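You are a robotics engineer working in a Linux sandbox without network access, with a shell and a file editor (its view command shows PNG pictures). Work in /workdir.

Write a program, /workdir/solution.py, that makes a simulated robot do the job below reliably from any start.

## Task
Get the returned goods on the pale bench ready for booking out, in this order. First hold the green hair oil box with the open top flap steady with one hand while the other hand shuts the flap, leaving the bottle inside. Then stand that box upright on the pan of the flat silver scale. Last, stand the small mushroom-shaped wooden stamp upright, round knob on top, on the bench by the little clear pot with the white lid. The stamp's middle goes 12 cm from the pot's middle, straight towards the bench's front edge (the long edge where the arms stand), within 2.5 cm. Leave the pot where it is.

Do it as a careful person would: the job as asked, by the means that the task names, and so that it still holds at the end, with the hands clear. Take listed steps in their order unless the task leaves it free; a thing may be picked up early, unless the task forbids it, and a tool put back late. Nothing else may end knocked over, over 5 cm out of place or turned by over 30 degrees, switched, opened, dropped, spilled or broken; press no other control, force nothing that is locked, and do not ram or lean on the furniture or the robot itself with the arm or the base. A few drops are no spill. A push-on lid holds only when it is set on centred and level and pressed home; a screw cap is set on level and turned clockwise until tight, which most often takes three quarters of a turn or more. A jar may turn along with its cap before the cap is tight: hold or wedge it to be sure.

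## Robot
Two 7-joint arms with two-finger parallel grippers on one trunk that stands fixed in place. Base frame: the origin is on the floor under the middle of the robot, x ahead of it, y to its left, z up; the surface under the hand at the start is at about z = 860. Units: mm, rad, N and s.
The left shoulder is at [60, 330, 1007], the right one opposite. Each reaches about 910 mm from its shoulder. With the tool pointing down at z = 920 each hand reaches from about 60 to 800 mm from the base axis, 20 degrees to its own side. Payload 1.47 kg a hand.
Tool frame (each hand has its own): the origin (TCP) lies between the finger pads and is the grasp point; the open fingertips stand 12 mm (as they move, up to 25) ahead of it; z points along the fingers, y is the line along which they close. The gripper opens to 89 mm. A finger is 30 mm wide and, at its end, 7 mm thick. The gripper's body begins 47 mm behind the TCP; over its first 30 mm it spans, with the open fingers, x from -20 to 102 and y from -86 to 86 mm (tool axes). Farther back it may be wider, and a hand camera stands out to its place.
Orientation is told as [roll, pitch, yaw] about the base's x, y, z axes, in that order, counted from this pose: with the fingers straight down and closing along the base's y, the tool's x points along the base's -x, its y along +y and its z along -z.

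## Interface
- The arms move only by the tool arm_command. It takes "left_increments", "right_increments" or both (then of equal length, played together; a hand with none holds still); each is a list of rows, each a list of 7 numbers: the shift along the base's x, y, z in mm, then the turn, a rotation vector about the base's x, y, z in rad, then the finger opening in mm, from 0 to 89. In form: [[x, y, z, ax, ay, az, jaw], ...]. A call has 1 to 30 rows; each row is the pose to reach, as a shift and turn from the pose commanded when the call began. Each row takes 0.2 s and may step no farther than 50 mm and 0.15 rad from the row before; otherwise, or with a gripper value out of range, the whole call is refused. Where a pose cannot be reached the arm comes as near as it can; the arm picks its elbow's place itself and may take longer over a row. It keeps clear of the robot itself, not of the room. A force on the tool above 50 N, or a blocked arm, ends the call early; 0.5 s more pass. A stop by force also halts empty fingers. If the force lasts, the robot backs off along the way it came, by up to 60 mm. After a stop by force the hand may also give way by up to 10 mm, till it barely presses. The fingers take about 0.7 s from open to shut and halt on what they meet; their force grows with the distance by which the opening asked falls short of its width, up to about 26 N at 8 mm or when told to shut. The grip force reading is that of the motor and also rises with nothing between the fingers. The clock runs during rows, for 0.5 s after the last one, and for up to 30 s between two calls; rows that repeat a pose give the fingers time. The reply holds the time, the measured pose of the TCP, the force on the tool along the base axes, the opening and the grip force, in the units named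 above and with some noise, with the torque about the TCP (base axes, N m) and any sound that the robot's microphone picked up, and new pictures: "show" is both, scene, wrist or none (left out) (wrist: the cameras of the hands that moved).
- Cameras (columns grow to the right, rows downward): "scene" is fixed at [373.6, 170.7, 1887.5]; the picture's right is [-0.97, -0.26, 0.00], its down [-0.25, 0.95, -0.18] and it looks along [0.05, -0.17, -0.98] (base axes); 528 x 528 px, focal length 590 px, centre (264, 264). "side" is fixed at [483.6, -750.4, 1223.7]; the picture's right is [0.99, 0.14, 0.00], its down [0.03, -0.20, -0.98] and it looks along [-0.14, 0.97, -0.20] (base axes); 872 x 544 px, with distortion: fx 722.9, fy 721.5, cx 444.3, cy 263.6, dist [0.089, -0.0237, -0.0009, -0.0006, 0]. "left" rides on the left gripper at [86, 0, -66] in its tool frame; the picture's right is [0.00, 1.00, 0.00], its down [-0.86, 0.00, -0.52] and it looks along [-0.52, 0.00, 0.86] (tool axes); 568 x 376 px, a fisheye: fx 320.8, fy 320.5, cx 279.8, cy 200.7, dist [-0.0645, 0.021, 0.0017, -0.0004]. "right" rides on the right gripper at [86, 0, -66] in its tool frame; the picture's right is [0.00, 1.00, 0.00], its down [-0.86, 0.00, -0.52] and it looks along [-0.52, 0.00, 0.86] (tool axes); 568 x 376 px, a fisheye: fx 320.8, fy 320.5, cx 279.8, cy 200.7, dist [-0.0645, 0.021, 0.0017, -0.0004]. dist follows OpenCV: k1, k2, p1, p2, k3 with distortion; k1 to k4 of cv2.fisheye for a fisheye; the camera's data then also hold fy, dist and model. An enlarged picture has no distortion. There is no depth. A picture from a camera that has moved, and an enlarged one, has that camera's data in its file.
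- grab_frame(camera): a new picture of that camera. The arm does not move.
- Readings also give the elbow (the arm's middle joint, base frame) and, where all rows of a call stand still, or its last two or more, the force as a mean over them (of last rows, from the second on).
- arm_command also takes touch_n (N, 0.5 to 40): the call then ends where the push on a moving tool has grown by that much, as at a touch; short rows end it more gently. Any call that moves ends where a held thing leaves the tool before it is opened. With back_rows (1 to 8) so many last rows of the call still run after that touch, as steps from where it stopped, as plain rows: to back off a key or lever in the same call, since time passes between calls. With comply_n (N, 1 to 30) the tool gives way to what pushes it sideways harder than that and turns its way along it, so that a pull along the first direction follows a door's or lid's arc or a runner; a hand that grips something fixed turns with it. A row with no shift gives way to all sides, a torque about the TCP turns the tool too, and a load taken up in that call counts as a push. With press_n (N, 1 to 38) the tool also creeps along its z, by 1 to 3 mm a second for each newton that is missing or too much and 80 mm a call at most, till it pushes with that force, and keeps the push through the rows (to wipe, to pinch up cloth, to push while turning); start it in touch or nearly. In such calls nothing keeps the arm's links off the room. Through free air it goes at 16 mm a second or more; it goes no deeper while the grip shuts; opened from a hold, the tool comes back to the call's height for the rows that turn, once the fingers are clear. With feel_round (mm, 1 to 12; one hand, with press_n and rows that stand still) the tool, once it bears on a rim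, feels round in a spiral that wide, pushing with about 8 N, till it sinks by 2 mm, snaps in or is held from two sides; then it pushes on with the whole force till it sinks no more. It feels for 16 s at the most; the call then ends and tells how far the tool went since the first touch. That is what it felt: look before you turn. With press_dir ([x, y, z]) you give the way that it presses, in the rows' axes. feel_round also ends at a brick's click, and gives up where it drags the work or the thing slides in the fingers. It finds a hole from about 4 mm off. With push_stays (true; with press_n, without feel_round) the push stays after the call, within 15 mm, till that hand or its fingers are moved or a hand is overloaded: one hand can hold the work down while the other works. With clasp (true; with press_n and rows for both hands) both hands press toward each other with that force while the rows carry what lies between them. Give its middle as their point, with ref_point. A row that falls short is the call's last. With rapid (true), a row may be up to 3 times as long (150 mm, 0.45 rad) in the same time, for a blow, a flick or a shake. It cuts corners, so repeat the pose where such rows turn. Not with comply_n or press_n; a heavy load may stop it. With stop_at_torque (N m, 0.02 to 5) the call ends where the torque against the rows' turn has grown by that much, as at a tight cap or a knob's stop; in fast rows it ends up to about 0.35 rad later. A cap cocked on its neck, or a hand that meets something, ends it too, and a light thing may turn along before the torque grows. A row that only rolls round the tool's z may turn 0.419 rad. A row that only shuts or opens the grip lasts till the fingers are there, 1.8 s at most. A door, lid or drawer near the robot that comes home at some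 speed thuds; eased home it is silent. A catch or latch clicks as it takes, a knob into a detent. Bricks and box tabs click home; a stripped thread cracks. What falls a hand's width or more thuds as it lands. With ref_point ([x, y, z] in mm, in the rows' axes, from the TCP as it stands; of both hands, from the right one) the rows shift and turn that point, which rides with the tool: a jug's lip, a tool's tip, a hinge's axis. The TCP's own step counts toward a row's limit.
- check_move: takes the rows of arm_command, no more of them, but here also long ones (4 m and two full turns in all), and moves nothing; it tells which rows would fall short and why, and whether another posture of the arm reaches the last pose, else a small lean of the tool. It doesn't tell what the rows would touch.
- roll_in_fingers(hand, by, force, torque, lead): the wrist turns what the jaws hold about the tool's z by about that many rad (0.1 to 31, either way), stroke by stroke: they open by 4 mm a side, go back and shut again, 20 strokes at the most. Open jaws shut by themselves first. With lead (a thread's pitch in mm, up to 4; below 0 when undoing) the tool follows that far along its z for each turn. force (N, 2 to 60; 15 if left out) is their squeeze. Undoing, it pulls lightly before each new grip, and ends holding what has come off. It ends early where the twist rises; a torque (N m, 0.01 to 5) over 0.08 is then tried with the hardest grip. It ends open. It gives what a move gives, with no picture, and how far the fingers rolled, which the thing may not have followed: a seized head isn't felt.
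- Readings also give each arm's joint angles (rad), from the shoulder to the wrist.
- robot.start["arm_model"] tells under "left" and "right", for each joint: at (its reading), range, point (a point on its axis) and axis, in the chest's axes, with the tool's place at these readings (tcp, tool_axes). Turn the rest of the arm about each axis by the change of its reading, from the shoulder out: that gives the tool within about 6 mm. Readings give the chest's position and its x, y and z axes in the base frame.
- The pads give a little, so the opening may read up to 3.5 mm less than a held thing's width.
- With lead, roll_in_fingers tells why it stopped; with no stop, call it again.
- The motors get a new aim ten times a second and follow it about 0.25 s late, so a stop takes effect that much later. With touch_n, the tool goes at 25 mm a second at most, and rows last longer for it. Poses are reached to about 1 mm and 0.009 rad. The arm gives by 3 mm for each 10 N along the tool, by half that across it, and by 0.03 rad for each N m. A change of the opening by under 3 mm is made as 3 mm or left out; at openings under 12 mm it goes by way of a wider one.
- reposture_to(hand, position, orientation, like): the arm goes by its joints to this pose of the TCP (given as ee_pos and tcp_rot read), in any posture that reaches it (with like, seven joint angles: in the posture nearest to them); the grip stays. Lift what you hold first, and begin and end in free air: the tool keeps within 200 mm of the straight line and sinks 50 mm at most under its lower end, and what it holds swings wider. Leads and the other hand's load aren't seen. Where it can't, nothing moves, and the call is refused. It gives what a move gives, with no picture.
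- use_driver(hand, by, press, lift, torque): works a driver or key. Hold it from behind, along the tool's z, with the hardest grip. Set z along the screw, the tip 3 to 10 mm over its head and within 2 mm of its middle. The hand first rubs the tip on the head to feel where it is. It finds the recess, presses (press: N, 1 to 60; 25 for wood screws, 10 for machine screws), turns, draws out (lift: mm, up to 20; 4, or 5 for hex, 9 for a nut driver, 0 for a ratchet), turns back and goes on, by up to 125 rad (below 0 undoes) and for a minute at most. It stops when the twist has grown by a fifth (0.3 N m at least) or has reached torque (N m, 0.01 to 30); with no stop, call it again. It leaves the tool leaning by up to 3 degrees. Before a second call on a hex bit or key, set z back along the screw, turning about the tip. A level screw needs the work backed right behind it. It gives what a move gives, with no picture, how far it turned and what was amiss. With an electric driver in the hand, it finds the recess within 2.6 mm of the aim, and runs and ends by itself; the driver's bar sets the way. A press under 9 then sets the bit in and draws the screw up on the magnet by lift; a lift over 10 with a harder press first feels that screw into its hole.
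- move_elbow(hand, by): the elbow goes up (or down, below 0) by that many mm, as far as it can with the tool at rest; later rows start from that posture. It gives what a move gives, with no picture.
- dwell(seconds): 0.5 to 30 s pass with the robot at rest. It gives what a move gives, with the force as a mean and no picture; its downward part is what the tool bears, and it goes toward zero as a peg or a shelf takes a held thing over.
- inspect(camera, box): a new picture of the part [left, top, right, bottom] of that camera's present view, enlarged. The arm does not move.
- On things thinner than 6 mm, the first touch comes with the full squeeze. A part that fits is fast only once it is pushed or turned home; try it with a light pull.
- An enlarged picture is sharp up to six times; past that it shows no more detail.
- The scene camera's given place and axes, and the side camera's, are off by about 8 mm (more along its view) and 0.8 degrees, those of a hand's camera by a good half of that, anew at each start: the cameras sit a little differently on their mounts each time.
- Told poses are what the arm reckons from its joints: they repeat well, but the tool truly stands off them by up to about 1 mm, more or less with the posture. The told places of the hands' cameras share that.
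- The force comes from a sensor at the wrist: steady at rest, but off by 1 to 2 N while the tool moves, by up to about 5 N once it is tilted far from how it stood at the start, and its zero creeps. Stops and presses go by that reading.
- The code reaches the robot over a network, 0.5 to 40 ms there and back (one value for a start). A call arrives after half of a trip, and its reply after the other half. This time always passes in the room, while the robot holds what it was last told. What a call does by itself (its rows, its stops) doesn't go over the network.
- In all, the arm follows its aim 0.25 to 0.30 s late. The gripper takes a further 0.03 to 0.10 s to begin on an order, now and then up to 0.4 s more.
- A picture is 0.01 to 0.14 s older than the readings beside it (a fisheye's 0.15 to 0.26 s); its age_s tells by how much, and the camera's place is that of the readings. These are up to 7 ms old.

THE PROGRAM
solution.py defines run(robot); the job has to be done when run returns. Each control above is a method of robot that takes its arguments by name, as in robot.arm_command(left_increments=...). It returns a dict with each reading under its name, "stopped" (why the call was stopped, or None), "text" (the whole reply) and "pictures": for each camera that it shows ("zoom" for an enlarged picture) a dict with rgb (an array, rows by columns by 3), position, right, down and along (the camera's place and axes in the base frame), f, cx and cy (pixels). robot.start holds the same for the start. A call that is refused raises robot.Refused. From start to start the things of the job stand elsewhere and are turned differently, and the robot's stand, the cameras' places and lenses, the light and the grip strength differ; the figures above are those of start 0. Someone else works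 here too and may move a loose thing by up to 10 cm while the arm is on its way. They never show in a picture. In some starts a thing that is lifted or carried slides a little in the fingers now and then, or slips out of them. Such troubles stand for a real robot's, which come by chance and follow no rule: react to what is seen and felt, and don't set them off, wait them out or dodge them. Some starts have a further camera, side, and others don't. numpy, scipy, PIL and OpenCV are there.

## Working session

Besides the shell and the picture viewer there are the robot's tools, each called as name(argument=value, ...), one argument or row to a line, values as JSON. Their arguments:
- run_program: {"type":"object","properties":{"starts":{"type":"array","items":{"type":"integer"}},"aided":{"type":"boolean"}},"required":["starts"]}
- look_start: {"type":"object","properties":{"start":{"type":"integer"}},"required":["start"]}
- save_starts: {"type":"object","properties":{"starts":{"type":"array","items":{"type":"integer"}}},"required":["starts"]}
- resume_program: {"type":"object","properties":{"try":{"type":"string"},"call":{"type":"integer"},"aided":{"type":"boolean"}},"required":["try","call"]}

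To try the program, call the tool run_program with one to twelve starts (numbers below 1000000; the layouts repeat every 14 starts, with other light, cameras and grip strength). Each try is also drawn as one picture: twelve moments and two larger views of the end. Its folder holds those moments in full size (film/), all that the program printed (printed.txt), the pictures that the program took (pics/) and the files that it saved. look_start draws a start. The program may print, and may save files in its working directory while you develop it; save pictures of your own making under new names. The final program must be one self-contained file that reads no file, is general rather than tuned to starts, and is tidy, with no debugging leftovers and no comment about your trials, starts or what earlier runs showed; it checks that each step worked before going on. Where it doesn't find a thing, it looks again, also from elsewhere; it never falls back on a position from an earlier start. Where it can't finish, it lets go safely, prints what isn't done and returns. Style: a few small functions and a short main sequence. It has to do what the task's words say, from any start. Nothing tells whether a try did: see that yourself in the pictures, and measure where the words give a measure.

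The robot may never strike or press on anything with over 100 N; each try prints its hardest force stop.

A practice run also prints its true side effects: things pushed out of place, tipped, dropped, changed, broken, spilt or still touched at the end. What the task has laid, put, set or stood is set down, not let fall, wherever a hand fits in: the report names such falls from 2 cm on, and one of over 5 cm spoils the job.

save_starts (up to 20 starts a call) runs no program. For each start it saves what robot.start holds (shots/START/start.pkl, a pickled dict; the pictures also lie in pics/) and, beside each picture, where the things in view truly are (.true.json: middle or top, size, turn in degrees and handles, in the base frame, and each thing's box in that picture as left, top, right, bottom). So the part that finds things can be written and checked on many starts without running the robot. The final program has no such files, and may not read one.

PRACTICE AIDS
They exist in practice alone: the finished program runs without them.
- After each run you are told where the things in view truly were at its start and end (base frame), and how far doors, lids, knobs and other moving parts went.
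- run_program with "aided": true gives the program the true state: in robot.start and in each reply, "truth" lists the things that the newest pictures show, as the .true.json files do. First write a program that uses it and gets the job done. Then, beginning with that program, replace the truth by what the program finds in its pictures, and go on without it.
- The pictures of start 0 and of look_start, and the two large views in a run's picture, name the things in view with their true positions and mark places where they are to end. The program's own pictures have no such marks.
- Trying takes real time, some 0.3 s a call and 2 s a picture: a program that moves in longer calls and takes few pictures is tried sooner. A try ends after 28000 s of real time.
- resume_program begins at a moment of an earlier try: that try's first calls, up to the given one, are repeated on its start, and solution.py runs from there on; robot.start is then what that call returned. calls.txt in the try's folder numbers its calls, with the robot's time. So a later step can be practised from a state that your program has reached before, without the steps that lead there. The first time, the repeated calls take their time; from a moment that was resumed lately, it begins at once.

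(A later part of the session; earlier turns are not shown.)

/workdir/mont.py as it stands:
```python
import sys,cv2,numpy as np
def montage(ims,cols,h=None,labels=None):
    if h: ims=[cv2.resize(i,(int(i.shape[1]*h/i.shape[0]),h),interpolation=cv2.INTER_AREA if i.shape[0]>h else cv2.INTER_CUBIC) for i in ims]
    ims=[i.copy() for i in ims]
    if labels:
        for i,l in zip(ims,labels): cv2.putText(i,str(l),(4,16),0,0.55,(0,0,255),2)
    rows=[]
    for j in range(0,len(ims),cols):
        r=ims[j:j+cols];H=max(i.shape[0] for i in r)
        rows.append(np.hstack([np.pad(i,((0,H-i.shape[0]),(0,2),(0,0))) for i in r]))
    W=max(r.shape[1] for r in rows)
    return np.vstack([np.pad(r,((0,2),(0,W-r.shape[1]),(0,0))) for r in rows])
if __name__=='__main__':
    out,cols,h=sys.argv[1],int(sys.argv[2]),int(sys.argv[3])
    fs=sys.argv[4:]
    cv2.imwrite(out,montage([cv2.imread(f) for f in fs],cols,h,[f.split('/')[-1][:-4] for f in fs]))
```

```bash
cd /workdir; sed -e "s/'centre.*'now'/'now'/" runs/003_start0/printed.txt | cut -c1-260 | head -60; ls runs/003_start0/pics | grep png | tr '\n' ' '
```

```text
right 3.4 aim [ 410.  -30. 1100.] at [410.0, -30.5, 1100.2] F [0.1, 0.6, 0.0] T [-0.02, 0.0, 0.0] w 88.8 0.2 q [0.538, -0.335, -0.257, 2.421, 1.408, 1.154, -2.032] None {"right joints allow a turn about the tool's z of": [5.061, -1.047]}
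right 4.8 aim [410.   0. 950.] at [409.8, 0.1, 949.4] F [0.3, 0.2, -0.4] T [0.05, 0.01, 0.02] w 88.8 0.1 q [0.574, 0.01, -0.237, 2.492, 1.688, 1.168, -2.482] None {"right joints allow a turn about the tool's z of": [5.411, -0.524]}
right 6.4 aim [410.  92. 925.] at [410.3, 91.8, 924.6] F [-0.1, 0.3, -0.3] T [0.03, 0.0, -0.04] w 88.8 0.1 q [0.682, 0.19, -0.112, 2.342, 1.915, 1.052, -2.539] None {"right joints allow a turn about the tool's z of": [5.585, -0.524]}
right 7.6 aim [410.  92. 925.] at [409.8, 92.2, 924.6] F [0.1, 0.5, 0.0] T [0.02, -0.01, 0.02] w 56.0 26.0 q [0.682, 0.19, -0.11, 2.342, 1.915, 1.052, -2.539] None {'left_mean force': [-0.13, -0.1, -0.14], 'right_mean force': [0.05, 0.26, -0.16], "right joints
left 9.2 aim [ 410.  160. 1130.] at [410.2, 160.1, 1129.7] F [-0.3, 0.1, 0.1] T [-0.01, -0.05, -0.01] w 0.0 20.7 q [1.351, -0.384, -0.696, 1.847, -0.243, 1.6, -2.457] None {"left joints allow a turn about the tool's z of": [1.571, -5.76]}
left 10.6 aim [ 410.  155. 1060.] at [409.3, 155.4, 1060.0] F [-0.2, -0.1, -0.1] T [0.02, -0.01, 0.0] w 0.0 20.9 q [1.356, -0.422, -0.728, 2.068, -0.281, 1.408, -2.421] None {"left joints allow a turn about the tool's z of": [1.396, -5.76]}
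{'name': 'hair oil box flap', 'now': 100.0, 'shut_open': [0.0, 160.0]}
left 12.6 aim [ 410.   119.2 1066. ] at [409.7, 119.3, 1066.0] F [-0.1, 0.1, -0.3] T [-0.01, -0.01, 0.01] w 0.0 21.0 q [1.393, -0.332, -0.721, 2.0, -0.22, 1.403, -2.405] None {"left joints allow a turn about the tool's z of": [1.396, -5.585]}
{'name': 'hair oil box flap', 'now': 66.4, 'shut_open': [0.0, 160.0]}
left 13.8 aim [ 410.   105.2 1056.2] at [410.0, 105.6, 1056.1] F [0.1, -0.1, 0.1] T [0.02, 0.03, 0.01] w 0.0 21.1 q [1.403, -0.295, -0.723, 2.005, -0.197, 1.368, -2.4] None {"left joints allow a turn about the tool's z of": [1.396, -5.585]}
{'name': 'hair oil box flap', 'now': 40.9, 'shut_open': [0.0, 160.0]}
left 14.8 aim [ 410.    99.5 1046.3] at [409.6, 99.6, 1046.4] F [-0.2, -0.2, -0.3] T [0.04, -0.02, 0.01] w 0.0 21.6 q [1.407, -0.279, -0.723, 2.023, -0.188, 1.339, -2.396] None {"left joints allow a turn about the tool's z of": [1.396, -5.585]}
{'name': 'hair oil box flap', 'now': 18.4, 'shut_open': [0.0, 160.0]}
left 15.8 aim [ 410.    89.5 1047. ] at [409.7, 89.7, 1046.3] F [-0.1, -0.1, -0.2] T [0.01, -0.01, 0.0] w 0.0 21.4 q [1.414, -0.253, -0.723, 2.005, -0.171, 1.335, -2.395] None {"left joints allow a turn about the tool's z of": [1.396, -5.585]}
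left 16.9 aim [ 410.    89.5 1044. ] at [410.0, 89.9, 1044.4] F [-0.1, -0.1, 0.3] T [-0.03, -0.02, 0.0] w 0.0 20.8 q [1.412, -0.253, -0.723, 2.011, -0.171, 1.328, -2.395] None {'left_mean force': [-0.21, -0.08, 0.32], 'right_mean force': [0.17, 0.37, 0.02], "l
{'name': 'hair oil box flap', 'now': 10.8, 'shut_open': [0.0, 160.0]}
left 18.1 aim [ 410.    89.5 1041. ] at [409.9, 89.4, 1041.4] F [-0.3, -0.5, 1.3] T [-0.04, -0.03, 0.0] w 0.0 21.1 q [1.412, -0.251, -0.723, 2.018, -0.171, 1.319, -2.395] None {'left_mean force': [-0.48, -0.37, 1.27], 'right_mean force': [0.23, 0.43, -0.01], "
{'name': 'hair oil box flap', 'now': 6.5, 'shut_open': [0.0, 160.0]}
left 19.4 aim [ 410.    89.5 1038. ] at [409.9, 89.7, 1037.5] F [0.0, -0.3, -0.1] T [0.04, 0.0, 0.0] w 0.0 20.8 q [1.41, -0.251, -0.723, 2.028, -0.171, 1.309, -2.395] None {'left_mean force': [-0.06, -0.2, 0.0], 'right_mean force': [0.1, 0.36, 0.05], "left joi
{'name': 'hair oil box flap', 'now': -0.0, 'shut_open': [0.0, 160.0]}
left 20.6 aim [ 410.    89.5 1035. ] at [410.3, 89.3, 1037.3] F [-1.1, 0.7, 3.7] T [0.05, 0.05, 0.01] w 0.0 20.4 q [1.408, -0.251, -0.723, 2.032, -0.171, 1.306, -2.396] None {'left_mean force': [-1.15, 0.67, 4.18], 'right_mean force': [0.33, 0.14, -0.07], "lef
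{'name': 'hair oil box flap', 'now': -0.0, 'shut_open': [0.0, 160.0]}
left 21.9 aim [ 410.    89.5 1032. ] at [410.3, 89.3, 1037.2] F [-2.2, 0.7, 8.8] T [0.04, 0.06, 0.02] w 0.0 19.6 q [1.408, -0.253, -0.723, 2.033, -0.171, 1.3, -2.396] None {'left_mean force': [-2.21, 1.19, 8.75], 'right_mean force': [0.93, 0.25, -0.18], "left 
{'name': 'hair oil box flap', 'now': -0.0, 'shut_open': [0.0, 160.0]}
left 23.1 aim [ 410.    89.5 1029. ] at [410.5, 88.4, 1037.2] F [-3.7, 2.4, 14.2] T [0.08, 0.11, 0.0] w 0.0 20.1 q [1.407, -0.251, -0.723, 2.033, -0.168, 1.299, -2.396] None {'left_mean force': [-3.77, 2.31, 14.14], 'right_mean force': [1.51, -0.07, -0.33], "l
{'name': 'hair oil box flap', 'now': -0.0, 'shut_open': [0.0, 160.0]}
left 24.3 aim [ 410.  100. 1130.] at [409.5, 99.9, 1129.7] F [0.0, 0.1, -0.2] T [0.0, 0.01, 0.0] w 88.8 0.1 q [1.445, -0.262, -0.726, 1.77, -0.171, 1.566, -2.407] None {"left joints allow a turn about the tool's z of": [1.396, -5.585]}
{'name': 'hair oil box flap', 'now': -0.0, 'shut_open': [0.0, 160.0]}
right 25.3 aim [410.  92. 925.] at [409.8, 92.1, 924.6] F [0.0, 0.5, -0.5] T [0.05, 0.01, -0.02] w 88.8 0.0 q [0.682, 0.19, -0.11, 2.342, 1.915, 1.052, -2.539] None {'left_mean force': [-0.11, 0.0, -0.26], 'right_mean force': [-0.08, 0.44, -0.54], "right joint
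right 27.7 aim [ 410. -100. 1150.] at [410.0, -100.9, 1150.2] F [0.1, 0.5, -0.5] T [0.05, 0.01, 0.0] w 88.8 0.2 q [0.44, -0.442, -0.356, 2.37, 1.225, 1.316, -1.901] None {"right joints allow a turn about the tool's z of": [4.887, -1.222]}
left 29.7 aim [410. 100. 990.] at [410.4, 100.0, 989.6] F [-0.5, -0.4, -0.3] T [0.06, -0.06, 0.01] w 88.8 0.0 q [1.391, -0.255, -0.745, 2.168, -0.187, 1.168, -2.407] None {"left joints allow a turn about the tool's z of": [1.396, -5.585]}
left 30.9 aim [410. 100. 990.] at [410.2, 99.9, 990.1] F [-0.6, -0.6, 0.7] T [0.04, -0.02, 0.01] w 42.0 26.2 q [1.391, -0.257, -0.745, 2.168, -0.187, 1.168, -2.407] None {'left_mean force': [-0.49, -0.48, 0.21], 'right_mean force': [0.07, 0.33, -0.4], "left jo
left 32.7 aim [ 410.  100. 1020.] at [409.9, 99.9, 1019.6] F [-0.2, -0.2, -2.1] T [0.03, -0.03, 0.0] w 42.0 26.1 q [1.386, -0.274, -0.721, 2.098, -0.188, 1.255, -2.402] None {'left_mean force': [-0.26, -0.24, -1.91], 'right_mean force': [0.06, 0.32, -0.38], "l
left 36.0 aim [ 598.  250. 1020.] at [597.6, 250.5, 1020.1] F [0.0, 0.0, -2.1] T [0.01, 0.0, 0.01] w 42.0 25.8 q [0.487, 0.239, -0.391, 1.609, 0.094, 1.309, -3.061] None {"left joints allow a turn about the tool's z of": [0.0, -6.283]}
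left 38.0 aim [598. 250. 998.] at [597.9, 249.9, 1007.9] F [-0.1, -0.3, -0.1] T [0.09, -0.03, 0.02] w 42.0 25.9 q [0.487, 0.244, -0.387, 1.639, 0.096, 1.276, -3.061] stopped in row 7 (left hand): the force on the tool changed by as much as was asked; the comma
clock: 38.0
left_ee_pos: [597.9, 249.9, 1007.9]
left_tcp_rot: [0.0, -0.002, -0.002]
left_force: [-0.1, -0.3, -0.1]
left_ft_torque: [0.09, -0.03, 0.02]
left_width: 42.0
left_grasp_force: 25.9
left_joint angles: [0.487, 0.244, -0.387, 1.639, 0.096, 1.276, -3.061]
left_elbow: [173.8, 292.0, 1279.9]
right_ee_pos: [409.9, -100.4, 1149.9]
right_tcp_rot: [-0.009, 1.313, -1.578]
right_force: [0.3, 0.0, -0.5]
right_ft_torque: [0.07, 0.01, 0.04]
right_width: 88.8
right_grasp_force: 0.0
right_joint angles: [0.44, -0.44, -0.356, 2.37, 1.227, 1.318, -1.902]
right_elbow: [-4.8, -380.9, 1293.0]
left joints allow a turn about the tool's z of: [0.0, -6.283]
chest position: [-0.0, -0.1, 1007.0]
chest axes: [[1.0, 0.0, 0.0], [0.0, 1.0, 0.0], [0.0, 0.0, 1.0]]
stopped in row 7 (left hand): the force on the tool changed by as much as was asked; the commanded pose now lies on the row's line, as far along as the tool got
left 39.2 aim [ 597.9  249.9 1007.9] at [598.0, 249.8, 1007.9] F [-0.2, -0.3, -0.1] T [0.04, -0.02, 0.02] w 88.8 0.1 q [0.487, 0.244, -0.387, 1.639, 0.096, 1.276, -3.061] None {'left_mean force': [-0.21, -0.33, -0.09], 'right_mean force': [0.42, 0.07, -0.32], 
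left 40.8 aim [ 598.  250. 1178.] at [597.4, 250.1, 1177.3] F [0.2, -0.3, -0.7] T [0.05, 0.04, 0.0] w 88.8 0.1 q [0.374, 0.391, -0.36, 0.934, 0.14, 1.838, -3.068] None {"left joints allow a turn about the tool's z of": [0.0, -6.283]}
{'returned hair oil box': {'name': 'returned hair oil box', 'now': -0.0, 'shut_open': [0.0, 105.0]}, 'old yellow offer ticket': {'name': 'old yellow offer ticket', 'centre': [580.0, 420.0, 860.0], 'size': [94.0, 42.0, 1.0], 'yaw': -102.0, 'tilt': 0, 'foot_top_
000_left.png 000_right.png 000_scene.png 000_side.png 002_right.png 002_scene.png 003_right.png 003_scene.png 005_left.png 005_scene.png 006_left.png 006_scene.png 007_left.png 007_scene.png 008_left.png 008_scene.png 009_left.png 009_scene.png 012_zoom.png 014_zoom.png 016_zoom.png 019_zoom.png 021_zoom.png 023_zoom.png 024_left.png 024_scene.png 026_right.png 026_scene.png 027_left.png 029_left.png 029_scene.png 030_left.png 030_scene.png 033_left.png 033_scene.png 
```

View /workdir/runs/003_start0/film.png

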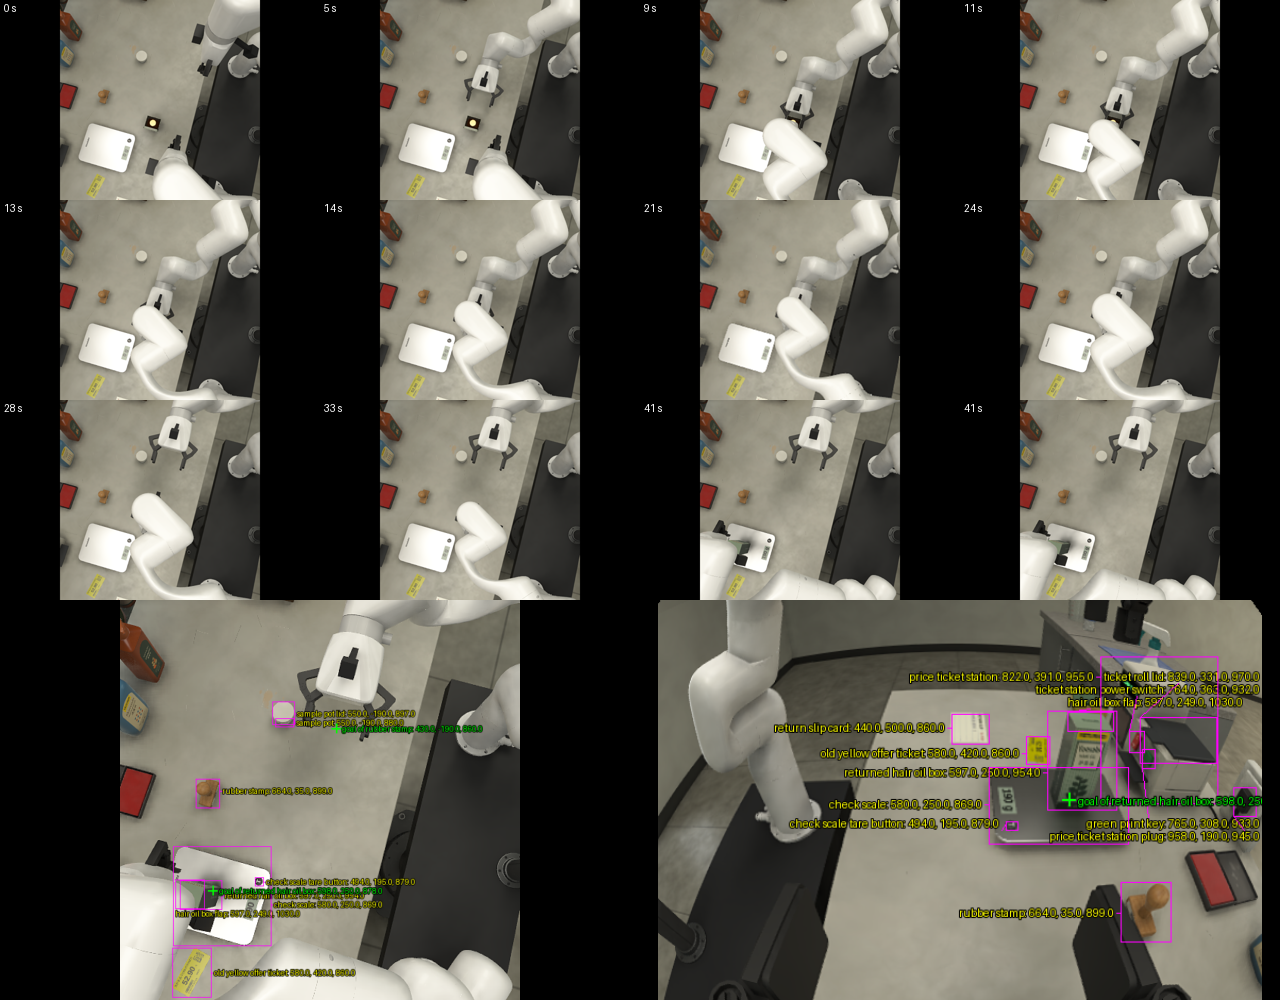

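```bash
cd /workdir; P=runs/003_start0/pics; python3 mont.py v/a.png 3 376 $P/002_right.png $P/003_right.png $P/005_left.png $P/006_left.png $P/008_left.png $P/012_zoom.png $P/024_left.png $P/026_right.png $P/027_left.png $P/029_left.png $P/030_left.png $P/033_left.png; grep -i -n "sound\|click\|thud" runs/003_start0/printed.txt | cut -c200-700
```

```text
(no output)
```

View /workdir/v/a.png

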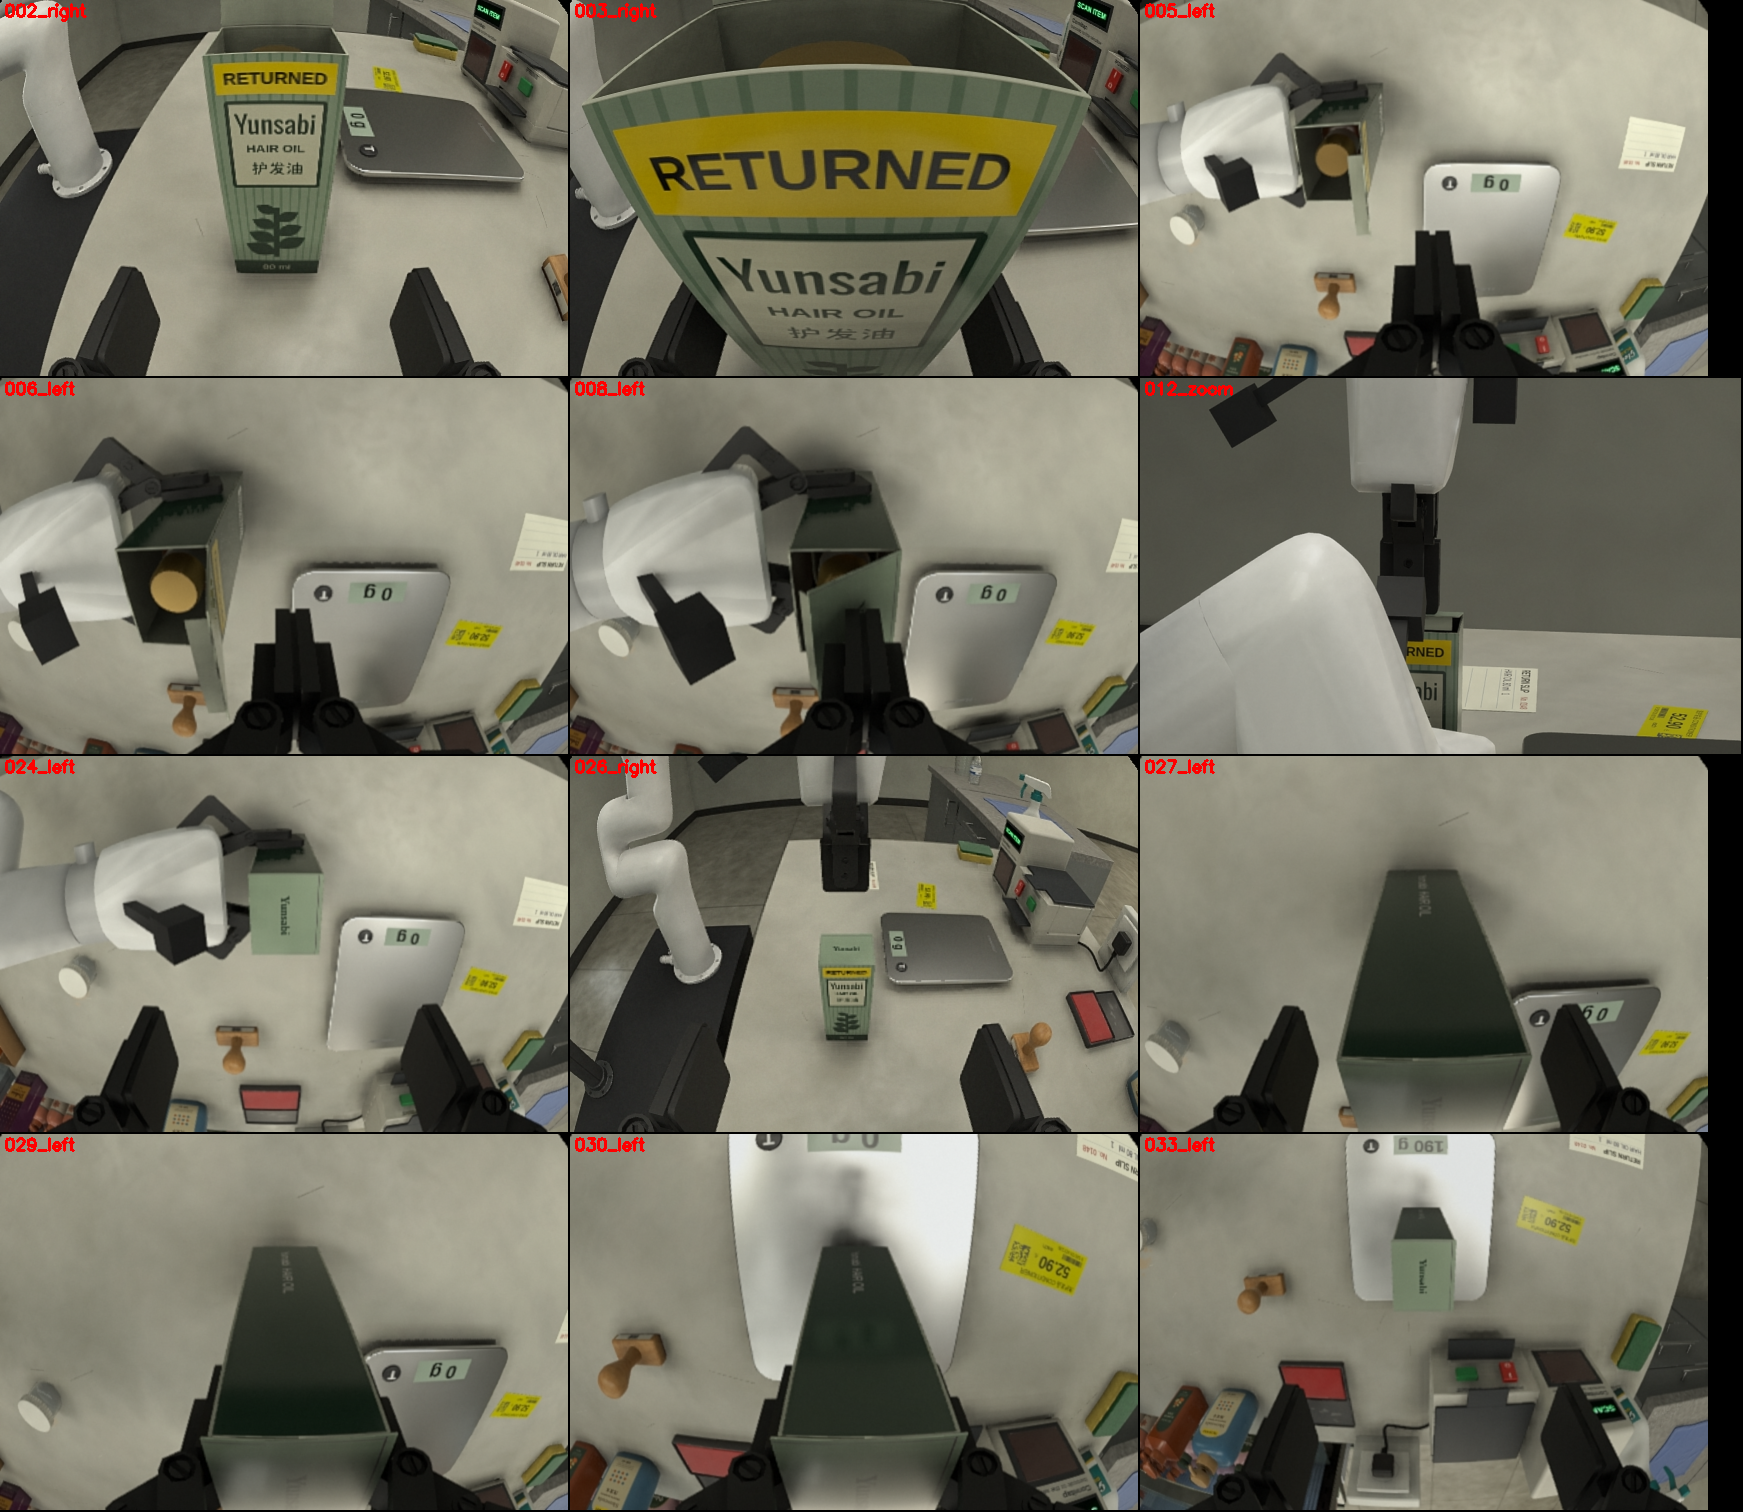

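```bash
cd /workdir; cat > solution.py <<'E'
import numpy as np
from scipy.spatial.transform import Rotation as Rot
DOWN=Rot.from_matrix(np.diag([-1.,1,-1]))
SH={'left':np.array([60,330.]),'right':np.array([60,-330.])}
LOG=open('log.txt','w')
def log(*a): print(*a,file=LOG,flush=True)
def attitude(heading,lean):
    return Rot.from_euler('z',heading-np.pi)*Rot.from_euler('y',lean)*DOWN
def P(xy,z,h,l): return np.array([xy[0],xy[1],z,h,l],float)
class Arms:
    def __init__(s,robot):
        s.robot=robot; s.now=robot.start
        s.aim={h:np.r_[s.now[h+'_ee_pos'],hd,0] for h,hd in(('left',-np.pi),('right',np.pi))}; s.jaw={h:89. for h in s.aim}
        s.T={}; s.note(s.now)
    def note(s,r):
        for t in r.get('truth',[]):
            o=s.T.get(t['name'])
            k=lambda t:(t.get('centre',t.get('top')),t.get('yaw'),t.get('tilt'),t.get('now'))
            if o and k(o)!=k(t) and t['name'] not in('hair oil flask',): log('      *',t['name'],k(t))
            s.T[t['name']]=t
    def rows(s,h,poses,step,turn):
        p=s.aim[h];out=[]
        for t in poses:
            n=max(1,int(np.ceil(max(np.linalg.norm((t-p)[:3])/step,np.linalg.norm((t-p)[3:])/turn))))
            out+=[p+(t-p)*k/n for k in range(1,n+1)];p=t
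        return out
    def inc(s,h,rows):
        p0=s.aim[h];Q=attitude(*p0[3:]).inv()
        return {h+'_increments':[[float(v) for v in(*(p-p0)[:3],*(attitude(*p[3:])*Q).as_rotvec(),s.jaw[h])] for p in rows]}
    def ok(s,h,*poses):
        r=s.robot.check_move(**s.inc(h,s.rows(h,poses,400,1.0)))
        return 'short' not in r['text']
    def move(s,h,*poses,jaw=None,step=40,**kw):
        if jaw is not None: s.jaw[h]=jaw
        rows=s.rows(h,poses or [s.aim[h]],step,0.14)
        for i in range(0,len(rows),30):
            s.now=n=s.robot.arm_command(**s.inc(h,rows[i:i+30]),**kw)
            s.aim[h]=rows[i:i+30][-1].copy()
            log(h,n['clock'],'aim',s.aim[h].round(2).tolist(),'at',n[h+'_ee_pos'],'F',n[h+'_force'],'w',n[h+'_width'],n[h+'_grasp_force'],'q',np.round(n[h+'_joint angles'],1).tolist(),n['stopped'],{k:v for k,v in n.items() if k not in s.robot.start and 'mean' not in k and 'allow' not in k})
            s.note(n)
            if n['stopped']:
                s.aim[h][:3]=n[h+'_ee_pos']; break
        return s.now
def run(robot):
    A=Arms(robot)
    xy=lambda n:np.array(A.T[n].get('centre',A.T[n].get('top'))[:2])
    box=lambda:xy('returned hair oil box')
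    def hd(): return np.radians(A.T['returned hair oil box']['yaw']+90)
    u=lambda a:np.array([np.cos(a),np.sin(a)])
    L=np.radians(75)
    A.move('left',P(A.aim['left'][:2],1250,0,0.5))
    A.move('right',P(box()-u(hd())*200,1130,hd(),L))
    for _ in range(3):
        b=box()
        A.move('right',P(b-u(hd())*130,975,hd(),L),show='both')
        if np.linalg.norm(b-box())<2: break
    A.move('right',P(box()-u(hd())*70,935,hd(),L),step=20)
    A.move('right',P(box()-u(hd())*8,925,hd(),L),step=20)
    A.move('right',jaw=40)
    b=box();h=hd();e=u(h)
    A.move('left',P(b,1170,h-np.pi/2,0.3),show='wrist')
    A.move('left',P(b+e*58,1130,h-np.pi/2,0),P(b+e*58,1062,h-np.pi/2,0),jaw=0,step=20)
    A.move('left',*[P(b+e*(22.5-33*np.cos(a)+8),1013+33*np.sin(a)+24.5,h-np.pi/2,0) for a in np.radians([100,85,70,55,40,25])],P(b-e*10,1047,h-np.pi/2,0),step=8)
    A.move('left',P(b-e*10,1025,h-np.pi/2,0),step=2,touch_n=7)
    A.move('left',P(b,1150,h-np.pi/2,0.3),jaw=89,show='wrist')
    A.move('right',jaw=89)
    A.move('right',P(b-e*110,950,h,L),P(b-e*250,1150,h,L),P([350,-280],1200,0.3,0.5),show='both')
    h=hd()-np.pi/2
    A.move('left',P(box(),1080,h,0.3))
    A.move('left',P(box(),990,h,0.3),step=20)
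    A.move('left',jaw=30)
    b=box()
    A.move('left',P(b,1018,h,0.3),step=10)
    pan=xy('check scale pan')
    for k in (1,2,3,4): A.move('left',P(b+(pan-b)*k/4,1018,h,0.3),step=20)
    A.move('left',P(pan,998,h,0.3),step=3,touch_n=4)
    A.move('left',jaw=89)
    A.move('left',P(pan,1150,h,0.3),show='both')
    pot=xy('bench front strip')+[180,-140]
    goal=pot-[120,0]
    st=xy('rubber stamp')
    az=lambda hand,p:np.arctan2(*(p-SH[hand])[::-1])
    hand='left' if st[1]>150 else 'right'
    if hand=='right': A.move('left',P([350,280],1200,0,0.5))
    lean=0.55
    for _ in range(3):
        st=xy('rubber stamp'); h=az(hand,st) if hand=='right' else -1.2
        A.move(hand,P(st-u(h)*40,1100,h,lean),show='both')
        if np.linalg.norm(st-xy('rubber stamp'))<2: break
    A.move(hand,P(st-u(h)*50,1000,h,lean),jaw=70)
    st=xy('rubber stamp')
    A.move(hand,P(st,921,h,lean),step=20)
    A.move(hand,jaw=10)
    A.move(hand,P(st,949,h,lean),step=10)
    h2=az(hand,goal)
    via=np.array([st[0],-40]) if hand=='left' else st
    path=[P(via,949,h,lean),P([goal[0]+30,-60+pot[1]+190],949,h2,lean),P(goal,949,h2,lean)]
    for p in path:
        a=A.aim[hand].copy()
        for k in(1,2): A.move(hand,a+(p-a)*k/2,step=20)
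    A.move(hand,P(goal,912,h2,lean),step=3,touch_n=3)
    A.move(hand,jaw=70)
    A.move(hand,P(goal-u(h2)*50,1000,h2,lean),P(goal-u(h2)*50,1100,h2,lean),show='both')
E
cat > summ.py <<'E'
import sys,re
for d in sys.argv[1:]:
    print('==',d)
    for l in open(d+'/log.txt'):
        l=re.sub(r"aim \[.*?\] ","",l.rstrip()); l=l.replace(' None {}','').replace('returned hair oil ','').replace('hair oil box ','')
        print(l[:200])
E
```

```text
(no output)
```

run_program(
  starts=[1,2,3,4,5,9],
  aided=true,
)

```text
start 1: the program ran to its end; ended at 72 s after 39 calls; force stops 0; side effects: none; picture: runs/004_start1/film.png
truly, at the start (base frame, mm): returned hair oil box middle [460.0, 100.0, 936.0], turned 0.0 degrees; hair oil box flap middle [460.0, 126.0, 1037.0], turned to 100.0 degrees (shut 0.0, open 160.0); check scale pan top [648.0, 250.0, 878.0], turned -90.0 degrees; rubber stamp middle [625.0, 116.0, 899.0], turned -90.0 degrees; bench front strip top [420.0, -50.0, 860.0], turned -90.0 degrees; hair oil flask middle [460.0, 100.0, 933.0], turned 0.0 degrees
truly, at the end (base frame, mm): returned hair oil box middle [649.0, 250.0, 954.0], turned 1.0 degrees; hair oil box flap middle [649.0, 248.0, 1030.0], turned to -0.0 degrees (shut 0.0, open 160.0); check scale pan top [648.0, 250.0, 878.0], turned -90.0 degrees; rubber stamp middle [480.0, -189.0, 899.0], turned -110.0 degrees; bench front strip top [420.0, -50.0, 860.0], turned -90.0 degrees; sample pot lid middle [600.0, -190.0, 897.0], turned -90.0 degrees; sample pot middle [600.0, -190.0, 880.0], turned -90.0 degrees; check scale tare button middle [544.0, 195.0, 879.0], slid to -0.0 (shut 0.0, open 2.0); return slip card middle [490.0, 500.0, 860.0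], turned -90.0 degrees; check scale middle [630.0, 250.0, 869.0], turned -90.0 degrees
truly, parts that move: hair oil box flap turns from 0 (shut) to 160 (open) degrees: 100 at the start, -0 to 100 on the way, -0 at the end; check scale tare button slides from 0 (shut) to 2 (open) mm: -0 at the start, -0 to -0 on the way, -0 at the end; green print key slides from 0 (shut) to 4 (open) mm: -0 at the start, -0 to -0 on the way, -0 at the end; ticket station power switch turns from -8 (shut) to 8 (open) degrees: 8 at the start, 8 to 8 on the way, 8 at the end; ticket roll lid turns from 0 (shut) to 105 (open) degrees: -0 at the start, -0 to -0 on the way, -0 at the end

start 2: the program ran to its end; ended at 74 s after 39 calls; force stops 0; side effects: none; picture: runs/004_start2/film.png
truly, at the start (base frame, mm): returned hair oil box middle [460.0, 100.0, 936.0], turned 0.0 degrees; hair oil box flap middle [460.0, 126.0, 1037.0], turned to 100.0 degrees (shut 0.0, open 160.0); check scale pan top [648.0, 250.0, 878.0], turned -90.0 degrees; rubber stamp middle [733.0, 8.0, 899.0], turned -90.0 degrees; bench front strip top [420.0, -50.0, 860.0], turned -90.0 degrees; hair oil flask middle [460.0, 100.0, 933.0], turned 0.0 degrees; sample pot lid middle [600.0, -190.0, 897.0], turned -90.0 degrees; sample pot middle [600.0, -190.0, 880.0], turned -90.0 degrees
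truly, at the end (base frame, mm): returned hair oil box middle [648.0, 249.0, 954.0], turned 0.0 degrees; hair oil box flap middle [648.0, 248.0, 1030.0], turned to -0.0 degrees (shut 0.0, open 160.0); check scale pan top [648.0, 250.0, 878.0], turned -90.0 degrees; rubber stamp middle [480.0, -189.0, 899.0], turned -98.0 degrees; bench front strip top [420.0, -50.0, 860.0], turned -90.0 degrees; sample pot lid middle [600.0, -190.0, 897.0], turned -90.0 degrees; sample pot middle [600.0, -190.0, 880.0], turned -90.0 degrees; check scale tare button middle [544.0, 195.0, 879.0], slid to -0.0 (shut 0.0, open 2.0); return slip card middle [490.0, 500.0, 860.0], turned -90.0 degrees; check scale middle [630.0, 250.0, 869.0], turned -90.0 degrees
truly, parts that move: hair oil box flap turns from 0 (shut) to 160 (open) degrees: 100 at the start, -0 to 100 on the way, -0 at the end; check scale tare button slides from 0 (shut) to 2 (open) mm: -0 at the start, -0 to -0 on the way, -0 at the end; green print key slides from 0 (shut) to 4 (open) mm: -0 at the start, -0 to -0 on the way, -0 at the end; ticket station power switch turns from -8 (shut) to 8 (open) degrees: 8 at the start, 8 to 8 on the way, 8 at the end; ticket roll lid turns from 0 (shut) to 105 (open) degrees: -0 at the start, -0 to -0 on the way, -0 at the end; slate blue tester bottle pump slides from 0 (shut) to 8 (open) mm: -0 at the start, -0 to -0 on the way, -0 at the end; copper brown shampoo bottle pump slides from 0 (shut) to 8 (open) mm: -0 at the start, -0 to -0 on the way, -0 at the end

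start 3: the program ran to its end; ended at 71 s after 39 calls; force stops 0; side effects: none; picture: runs/004_start3/film.png
truly, at the start (base frame, mm): returned hair oil box middle [410.0, 100.0, 936.0], turned 0.0 degrees; hair oil box flap middle [410.0, 126.0, 1037.0], turned to 100.0 degrees (shut 0.0, open 160.0); check scale pan top [598.0, 250.0, 878.0], turned -90.0 degrees; rubber stamp middle [614.0, 77.0, 899.0], turned -90.0 degrees; bench front strip top [370.0, -50.0, 860.0], turned -90.0 degrees; hair oil flask middle [410.0, 100.0, 933.0], turned 0.0 degrees; sample pot lid middle [550.0, -190.0, 897.0], turned -90.0 degrees; sample pot middle [550.0, -190.0, 880.0], turned -90.0 degrees; check scale tare button middle [494.0, 195.0, 879.0], slid to -0.0 (shut 0.0, open 2.0); check scale middle [580.0, 250.0, 869.0], turned -90.0 degrees
truly, at the end (base frame, mm): returned hair oil box middle [599.0, 250.0, 954.0], turned 1.0 degrees; hair oil box flap middle [599.0, 248.0, 1030.0], turned to -0.0 degrees (shut 0.0, open 160.0); check scale pan top [598.0, 250.0, 878.0], turned -90.0 degrees; rubber stamp middle [430.0, -190.0, 899.0], turned -105.0 degrees; bench front strip top [370.0, -50.0, 860.0], turned -90.0 degrees; sample pot lid middle [550.0, -190.0, 897.0], turned -90.0 degrees; sample pot middle [550.0, -190.0, 880.0], turned -90.0 degrees; hair oil flask middle [599.0, 250.0, 951.0], turned 1.0 degrees; check scale tare button middle [494.0, 195.0, 879.0], slid to -0.0 (shut 0.0, open 2.0); check scale middle [580.0, 250.0, 869.0], turned -90.0 degrees; return slip card middle [440.0, 500.0, 860.0], turned -90.0 degrees; old yellow offer ticket middle [580.0, 420.0, 860.0], turned -102.0 degrees
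truly, parts that move: hair oil box flap turns from 0 (shut) to 160 (open) degrees: 100 at the start, -0 to 100 on the way, -0 at the end; check scale tare button slides from 0 (shut) to 2 (open) mm: -0 at the start, -0 to -0 on the way, -0 at the end; green print key slides from 0 (shut) to 4 (open) mm: -0 at the start, -0 to -0 on the way, -0 at the end; ticket station power switch turns from -8 (shut) to 8 (open) degrees: 8 at the start, 8 to 8 on the way, 8 at the end; ticket roll lid turns from 0 (shut) to 105 (open) degrees: -0 at the start, -0 to -0 on the way, -0 at the end; slate blue tester bottle pump slides from 0 (shut) to 8 (open) mm: -0 at the start, -0 to -0 on the way, -0 at the end

start 4: the program ran to its end; ended at 71 s after 39 calls; force stops 0; side effects: none; picture: runs/004_start4/film.png
truly, at the start (base frame, mm): returned hair oil box middle [460.0, 100.0, 936.0], turned 0.0 degrees; hair oil box flap middle [460.0, 126.0, 1037.0], turned to 100.0 degrees (shut 0.0, open 160.0); check scale pan top [648.0, 250.0, 878.0], turned -90.0 degrees; rubber stamp middle [675.0, 71.0, 899.0], turned -90.0 degrees; bench front strip top [420.0, -50.0, 860.0], turned -90.0 degrees; hair oil flask middle [460.0, 100.0, 933.0], turned 0.0 degrees; sample pot lid middle [600.0, -190.0, 897.0], turned -90.0 degrees; check scale tare button middle [544.0, 195.0, 879.0], slid to -0.0 (shut 0.0, open 2.0); sample pot middle [600.0, -190.0, 880.0], turned -90.0 degrees
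truly, at the end (base frame, mm): returned hair oil box middle [649.0, 250.0, 954.0], turned 0.0 degrees; hair oil box flap middle [649.0, 249.0, 1030.0], turned to -0.0 degrees (shut 0.0, open 160.0); check scale pan top [648.0, 250.0, 878.0], turned -90.0 degrees; rubber stamp middle [479.0, -190.0, 899.0], turned -104.0 degrees; bench front strip top [420.0, -50.0, 860.0], turned -90.0 degrees; sample pot lid middle [600.0, -190.0, 897.0], turned -90.0 degrees; sample pot middle [600.0, -190.0, 880.0], turned -90.0 degrees; check scale tare button middle [544.0, 195.0, 879.0], slid to -0.0 (shut 0.0, open 2.0); hair oil flask middle [649.0, 251.0, 951.0], turned 0.0 degrees; return slip card middle [490.0, 500.0, 860.0], turned -90.0 degrees; check scale middle [630.0, 250.0, 869.0], turned -90.0 degrees
truly, parts that move: hair oil box flap turns from 0 (shut) to 160 (open) degrees: 100 at the start, -0 to 100 on the way, -0 at the end; check scale tare button slides from 0 (shut) to 2 (open) mm: -0 at the start, -0 to -0 on the way, -0 at the end; green print key slides from 0 (shut) to 4 (open) mm: -0 at the start, -0 to -0 on the way, -0 at the end; ticket station power switch turns from -8 (shut) to 8 (open) degrees: 8 at the start, 8 to 8 on the way, 8 at the end; ticket roll lid turns from 0 (shut) to 105 (open) degrees: -0 at the start, -0 to -0 on the way, -0 at the end; slate blue tester bottle pump slides from 0 (shut) to 8 (open) mm: -0 at the start, -0 to -0 on the way, -0 at the end

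start 5: the program ran to its end; ended at 73 s after 39 calls; force stops 0; side effects: returned oil broken; picture: runs/004_start5/film.png
truly, at the start (base frame, mm): returned hair oil box middle [460.0, 100.0, 936.0], turned 0.0 degrees; hair oil box flap middle [460.0, 126.0, 1037.0], turned to 100.0 degrees (shut 0.0, open 160.0); check scale pan top [648.0, 250.0, 878.0], turned -90.0 degrees; rubber stamp middle [729.0, 99.0, 899.0], turned -90.0 degrees; bench front strip top [420.0, -50.0, 860.0], turned -90.0 degrees; hair oil flask middle [460.0, 100.0, 933.0], turned 0.0 degrees; check scale tare button middle [544.0, 195.0, 879.0], slid to -0.0 (shut 0.0, open 2.0); check scale middle [630.0, 250.0, 869.0], turned -90.0 degrees; return slip card middle [490.0, 500.0, 860.0], turned -90.0 degrees; old yellow offer ticket middle [630.0, 420.0, 860.0], turned -102.0 degrees
truly, at the end (base frame, mm): returned hair oil box middle [649.0, 252.0, 954.0], turned 0.0 degrees; hair oil box flap middle [649.0, 250.0, 1030.0], turned to -0.0 degrees (shut 0.0, open 160.0); check scale pan top [648.0, 250.0, 878.0], turned -90.0 degrees; rubber stamp middle [479.0, -190.0, 899.0], turned -103.0 degrees; bench front strip top [420.0, -50.0, 860.0], turned -90.0 degrees; sample pot lid middle [600.0, -190.0, 897.0], turned -90.0 degrees; sample pot middle [600.0, -190.0, 880.0], turned -90.0 degrees; check scale tare button middle [544.0, 195.0, 879.0], slid to -0.0 (shut 0.0, open 2.0); hair oil flask middle [649.0, 251.0, 951.0], turned 0.0 degrees; return slip card middle [490.0, 500.0, 860.0], turned -90.0 degrees; check scale middle [630.0, 250.0, 869.0], turned -90.0 degrees
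truly, parts that move: hair oil box flap turns from 0 (shut) to 160 (open) degrees: 100 at the start, -0 to 100 on the way, -0 at the end; check scale tare button slides from 0 (shut) to 2 (open) mm: -0 at the start, -0 to -0 on the way, -0 at the end; green print key slides from 0 (shut) to 4 (open) mm: -0 at the start, -0 to -0 on the way, -0 at the end; ticket station power switch turns from -8 (shut) to 8 (open) degrees: 8 at the start, 8 to 8 on the way, 8 at the end; ticket roll lid turns from 0 (shut) to 105 (open) degrees: -0 at the start, -0 to -0 on the way, -0 at the end; slate blue tester bottle pump slides from 0 (shut) to 8 (open) mm: -0 at the start, -0 to -0 on the way, -0 at the end

start 9: the program ran to its end; ended at 70 s after 38 calls; force stops 0; side effects: none; picture: runs/004_start9/film.png
truly, at the start (base frame, mm): returned hair oil box middle [410.0, 100.0, 936.0], turned 0.0 degrees; hair oil box flap middle [410.0, 126.0, 1037.0], turned to 100.0 degrees (shut 0.0, open 160.0); check scale pan top [598.0, 250.0, 878.0], turned -90.0 degrees; rubber stamp middle [720.0, 208.0, 899.0], turned -90.0 degrees; bench front strip top [370.0, -50.0, 860.0], turned -90.0 degrees; hair oil flask middle [410.0, 100.0, 933.0], turned 0.0 degrees; sample pot lid middle [550.0, -190.0, 897.0], turned -90.0 degrees; check scale tare button middle [494.0, 195.0, 879.0], slid to -0.0 (shut 0.0, open 2.0); sample pot middle [550.0, -190.0, 880.0], turned -90.0 degrees; check scale middle [580.0, 250.0, 869.0], turned -90.0 degrees; return slip card middle [440.0, 500.0, 860.0], turned -90.0 degrees
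truly, at the end (base frame, mm): returned hair oil box middle [597.0, 250.0, 954.0], turned -4.0 degrees; hair oil box flap middle [597.0, 248.0, 1030.0], turned to -0.0 degrees (shut 0.0, open 160.0); check scale pan top [598.0, 250.0, 878.0], turned -90.0 degrees; rubber stamp middle [431.0, -192.0, 899.0], turned -76.0 degrees; bench front strip top [370.0, -50.0, 860.0], turned -90.0 degrees; sample pot lid middle [550.0, -190.0, 897.0], turned -90.0 degrees; sample pot middle [550.0, -190.0, 880.0], turned -90.0 degrees; check scale tare button middle [494.0, 195.0, 879.0], slid to -0.0 (shut 0.0, open 2.0)
truly, parts that move: hair oil box flap turns from 0 (shut) to 160 (open) degrees: 100 at the start, -0 to 100 on the way, -0 at the end; check scale tare button slides from 0 (shut) to 2 (open) mm: -0 at the start, -0 to -0 on the way, -0 at the end; green print key slides from 0 (shut) to 4 (open) mm: -0 at the start, -0 to -0 on the way, -0 at the end; ticket station power switch turns from -8 (shut) to 8 (open) degrees: 8 at the start, 8 to 8 on the way, 8 at the end; ticket roll lid turns from 0 (shut) to 105 (open) degrees: -0 at the start, -0 to -0 on the way, -0 at the end; slate blue tester bottle pump slides from 0 (shut) to 8 (open) mm: -0 at the start, -0 to -0 on the way, -0 at the end
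```

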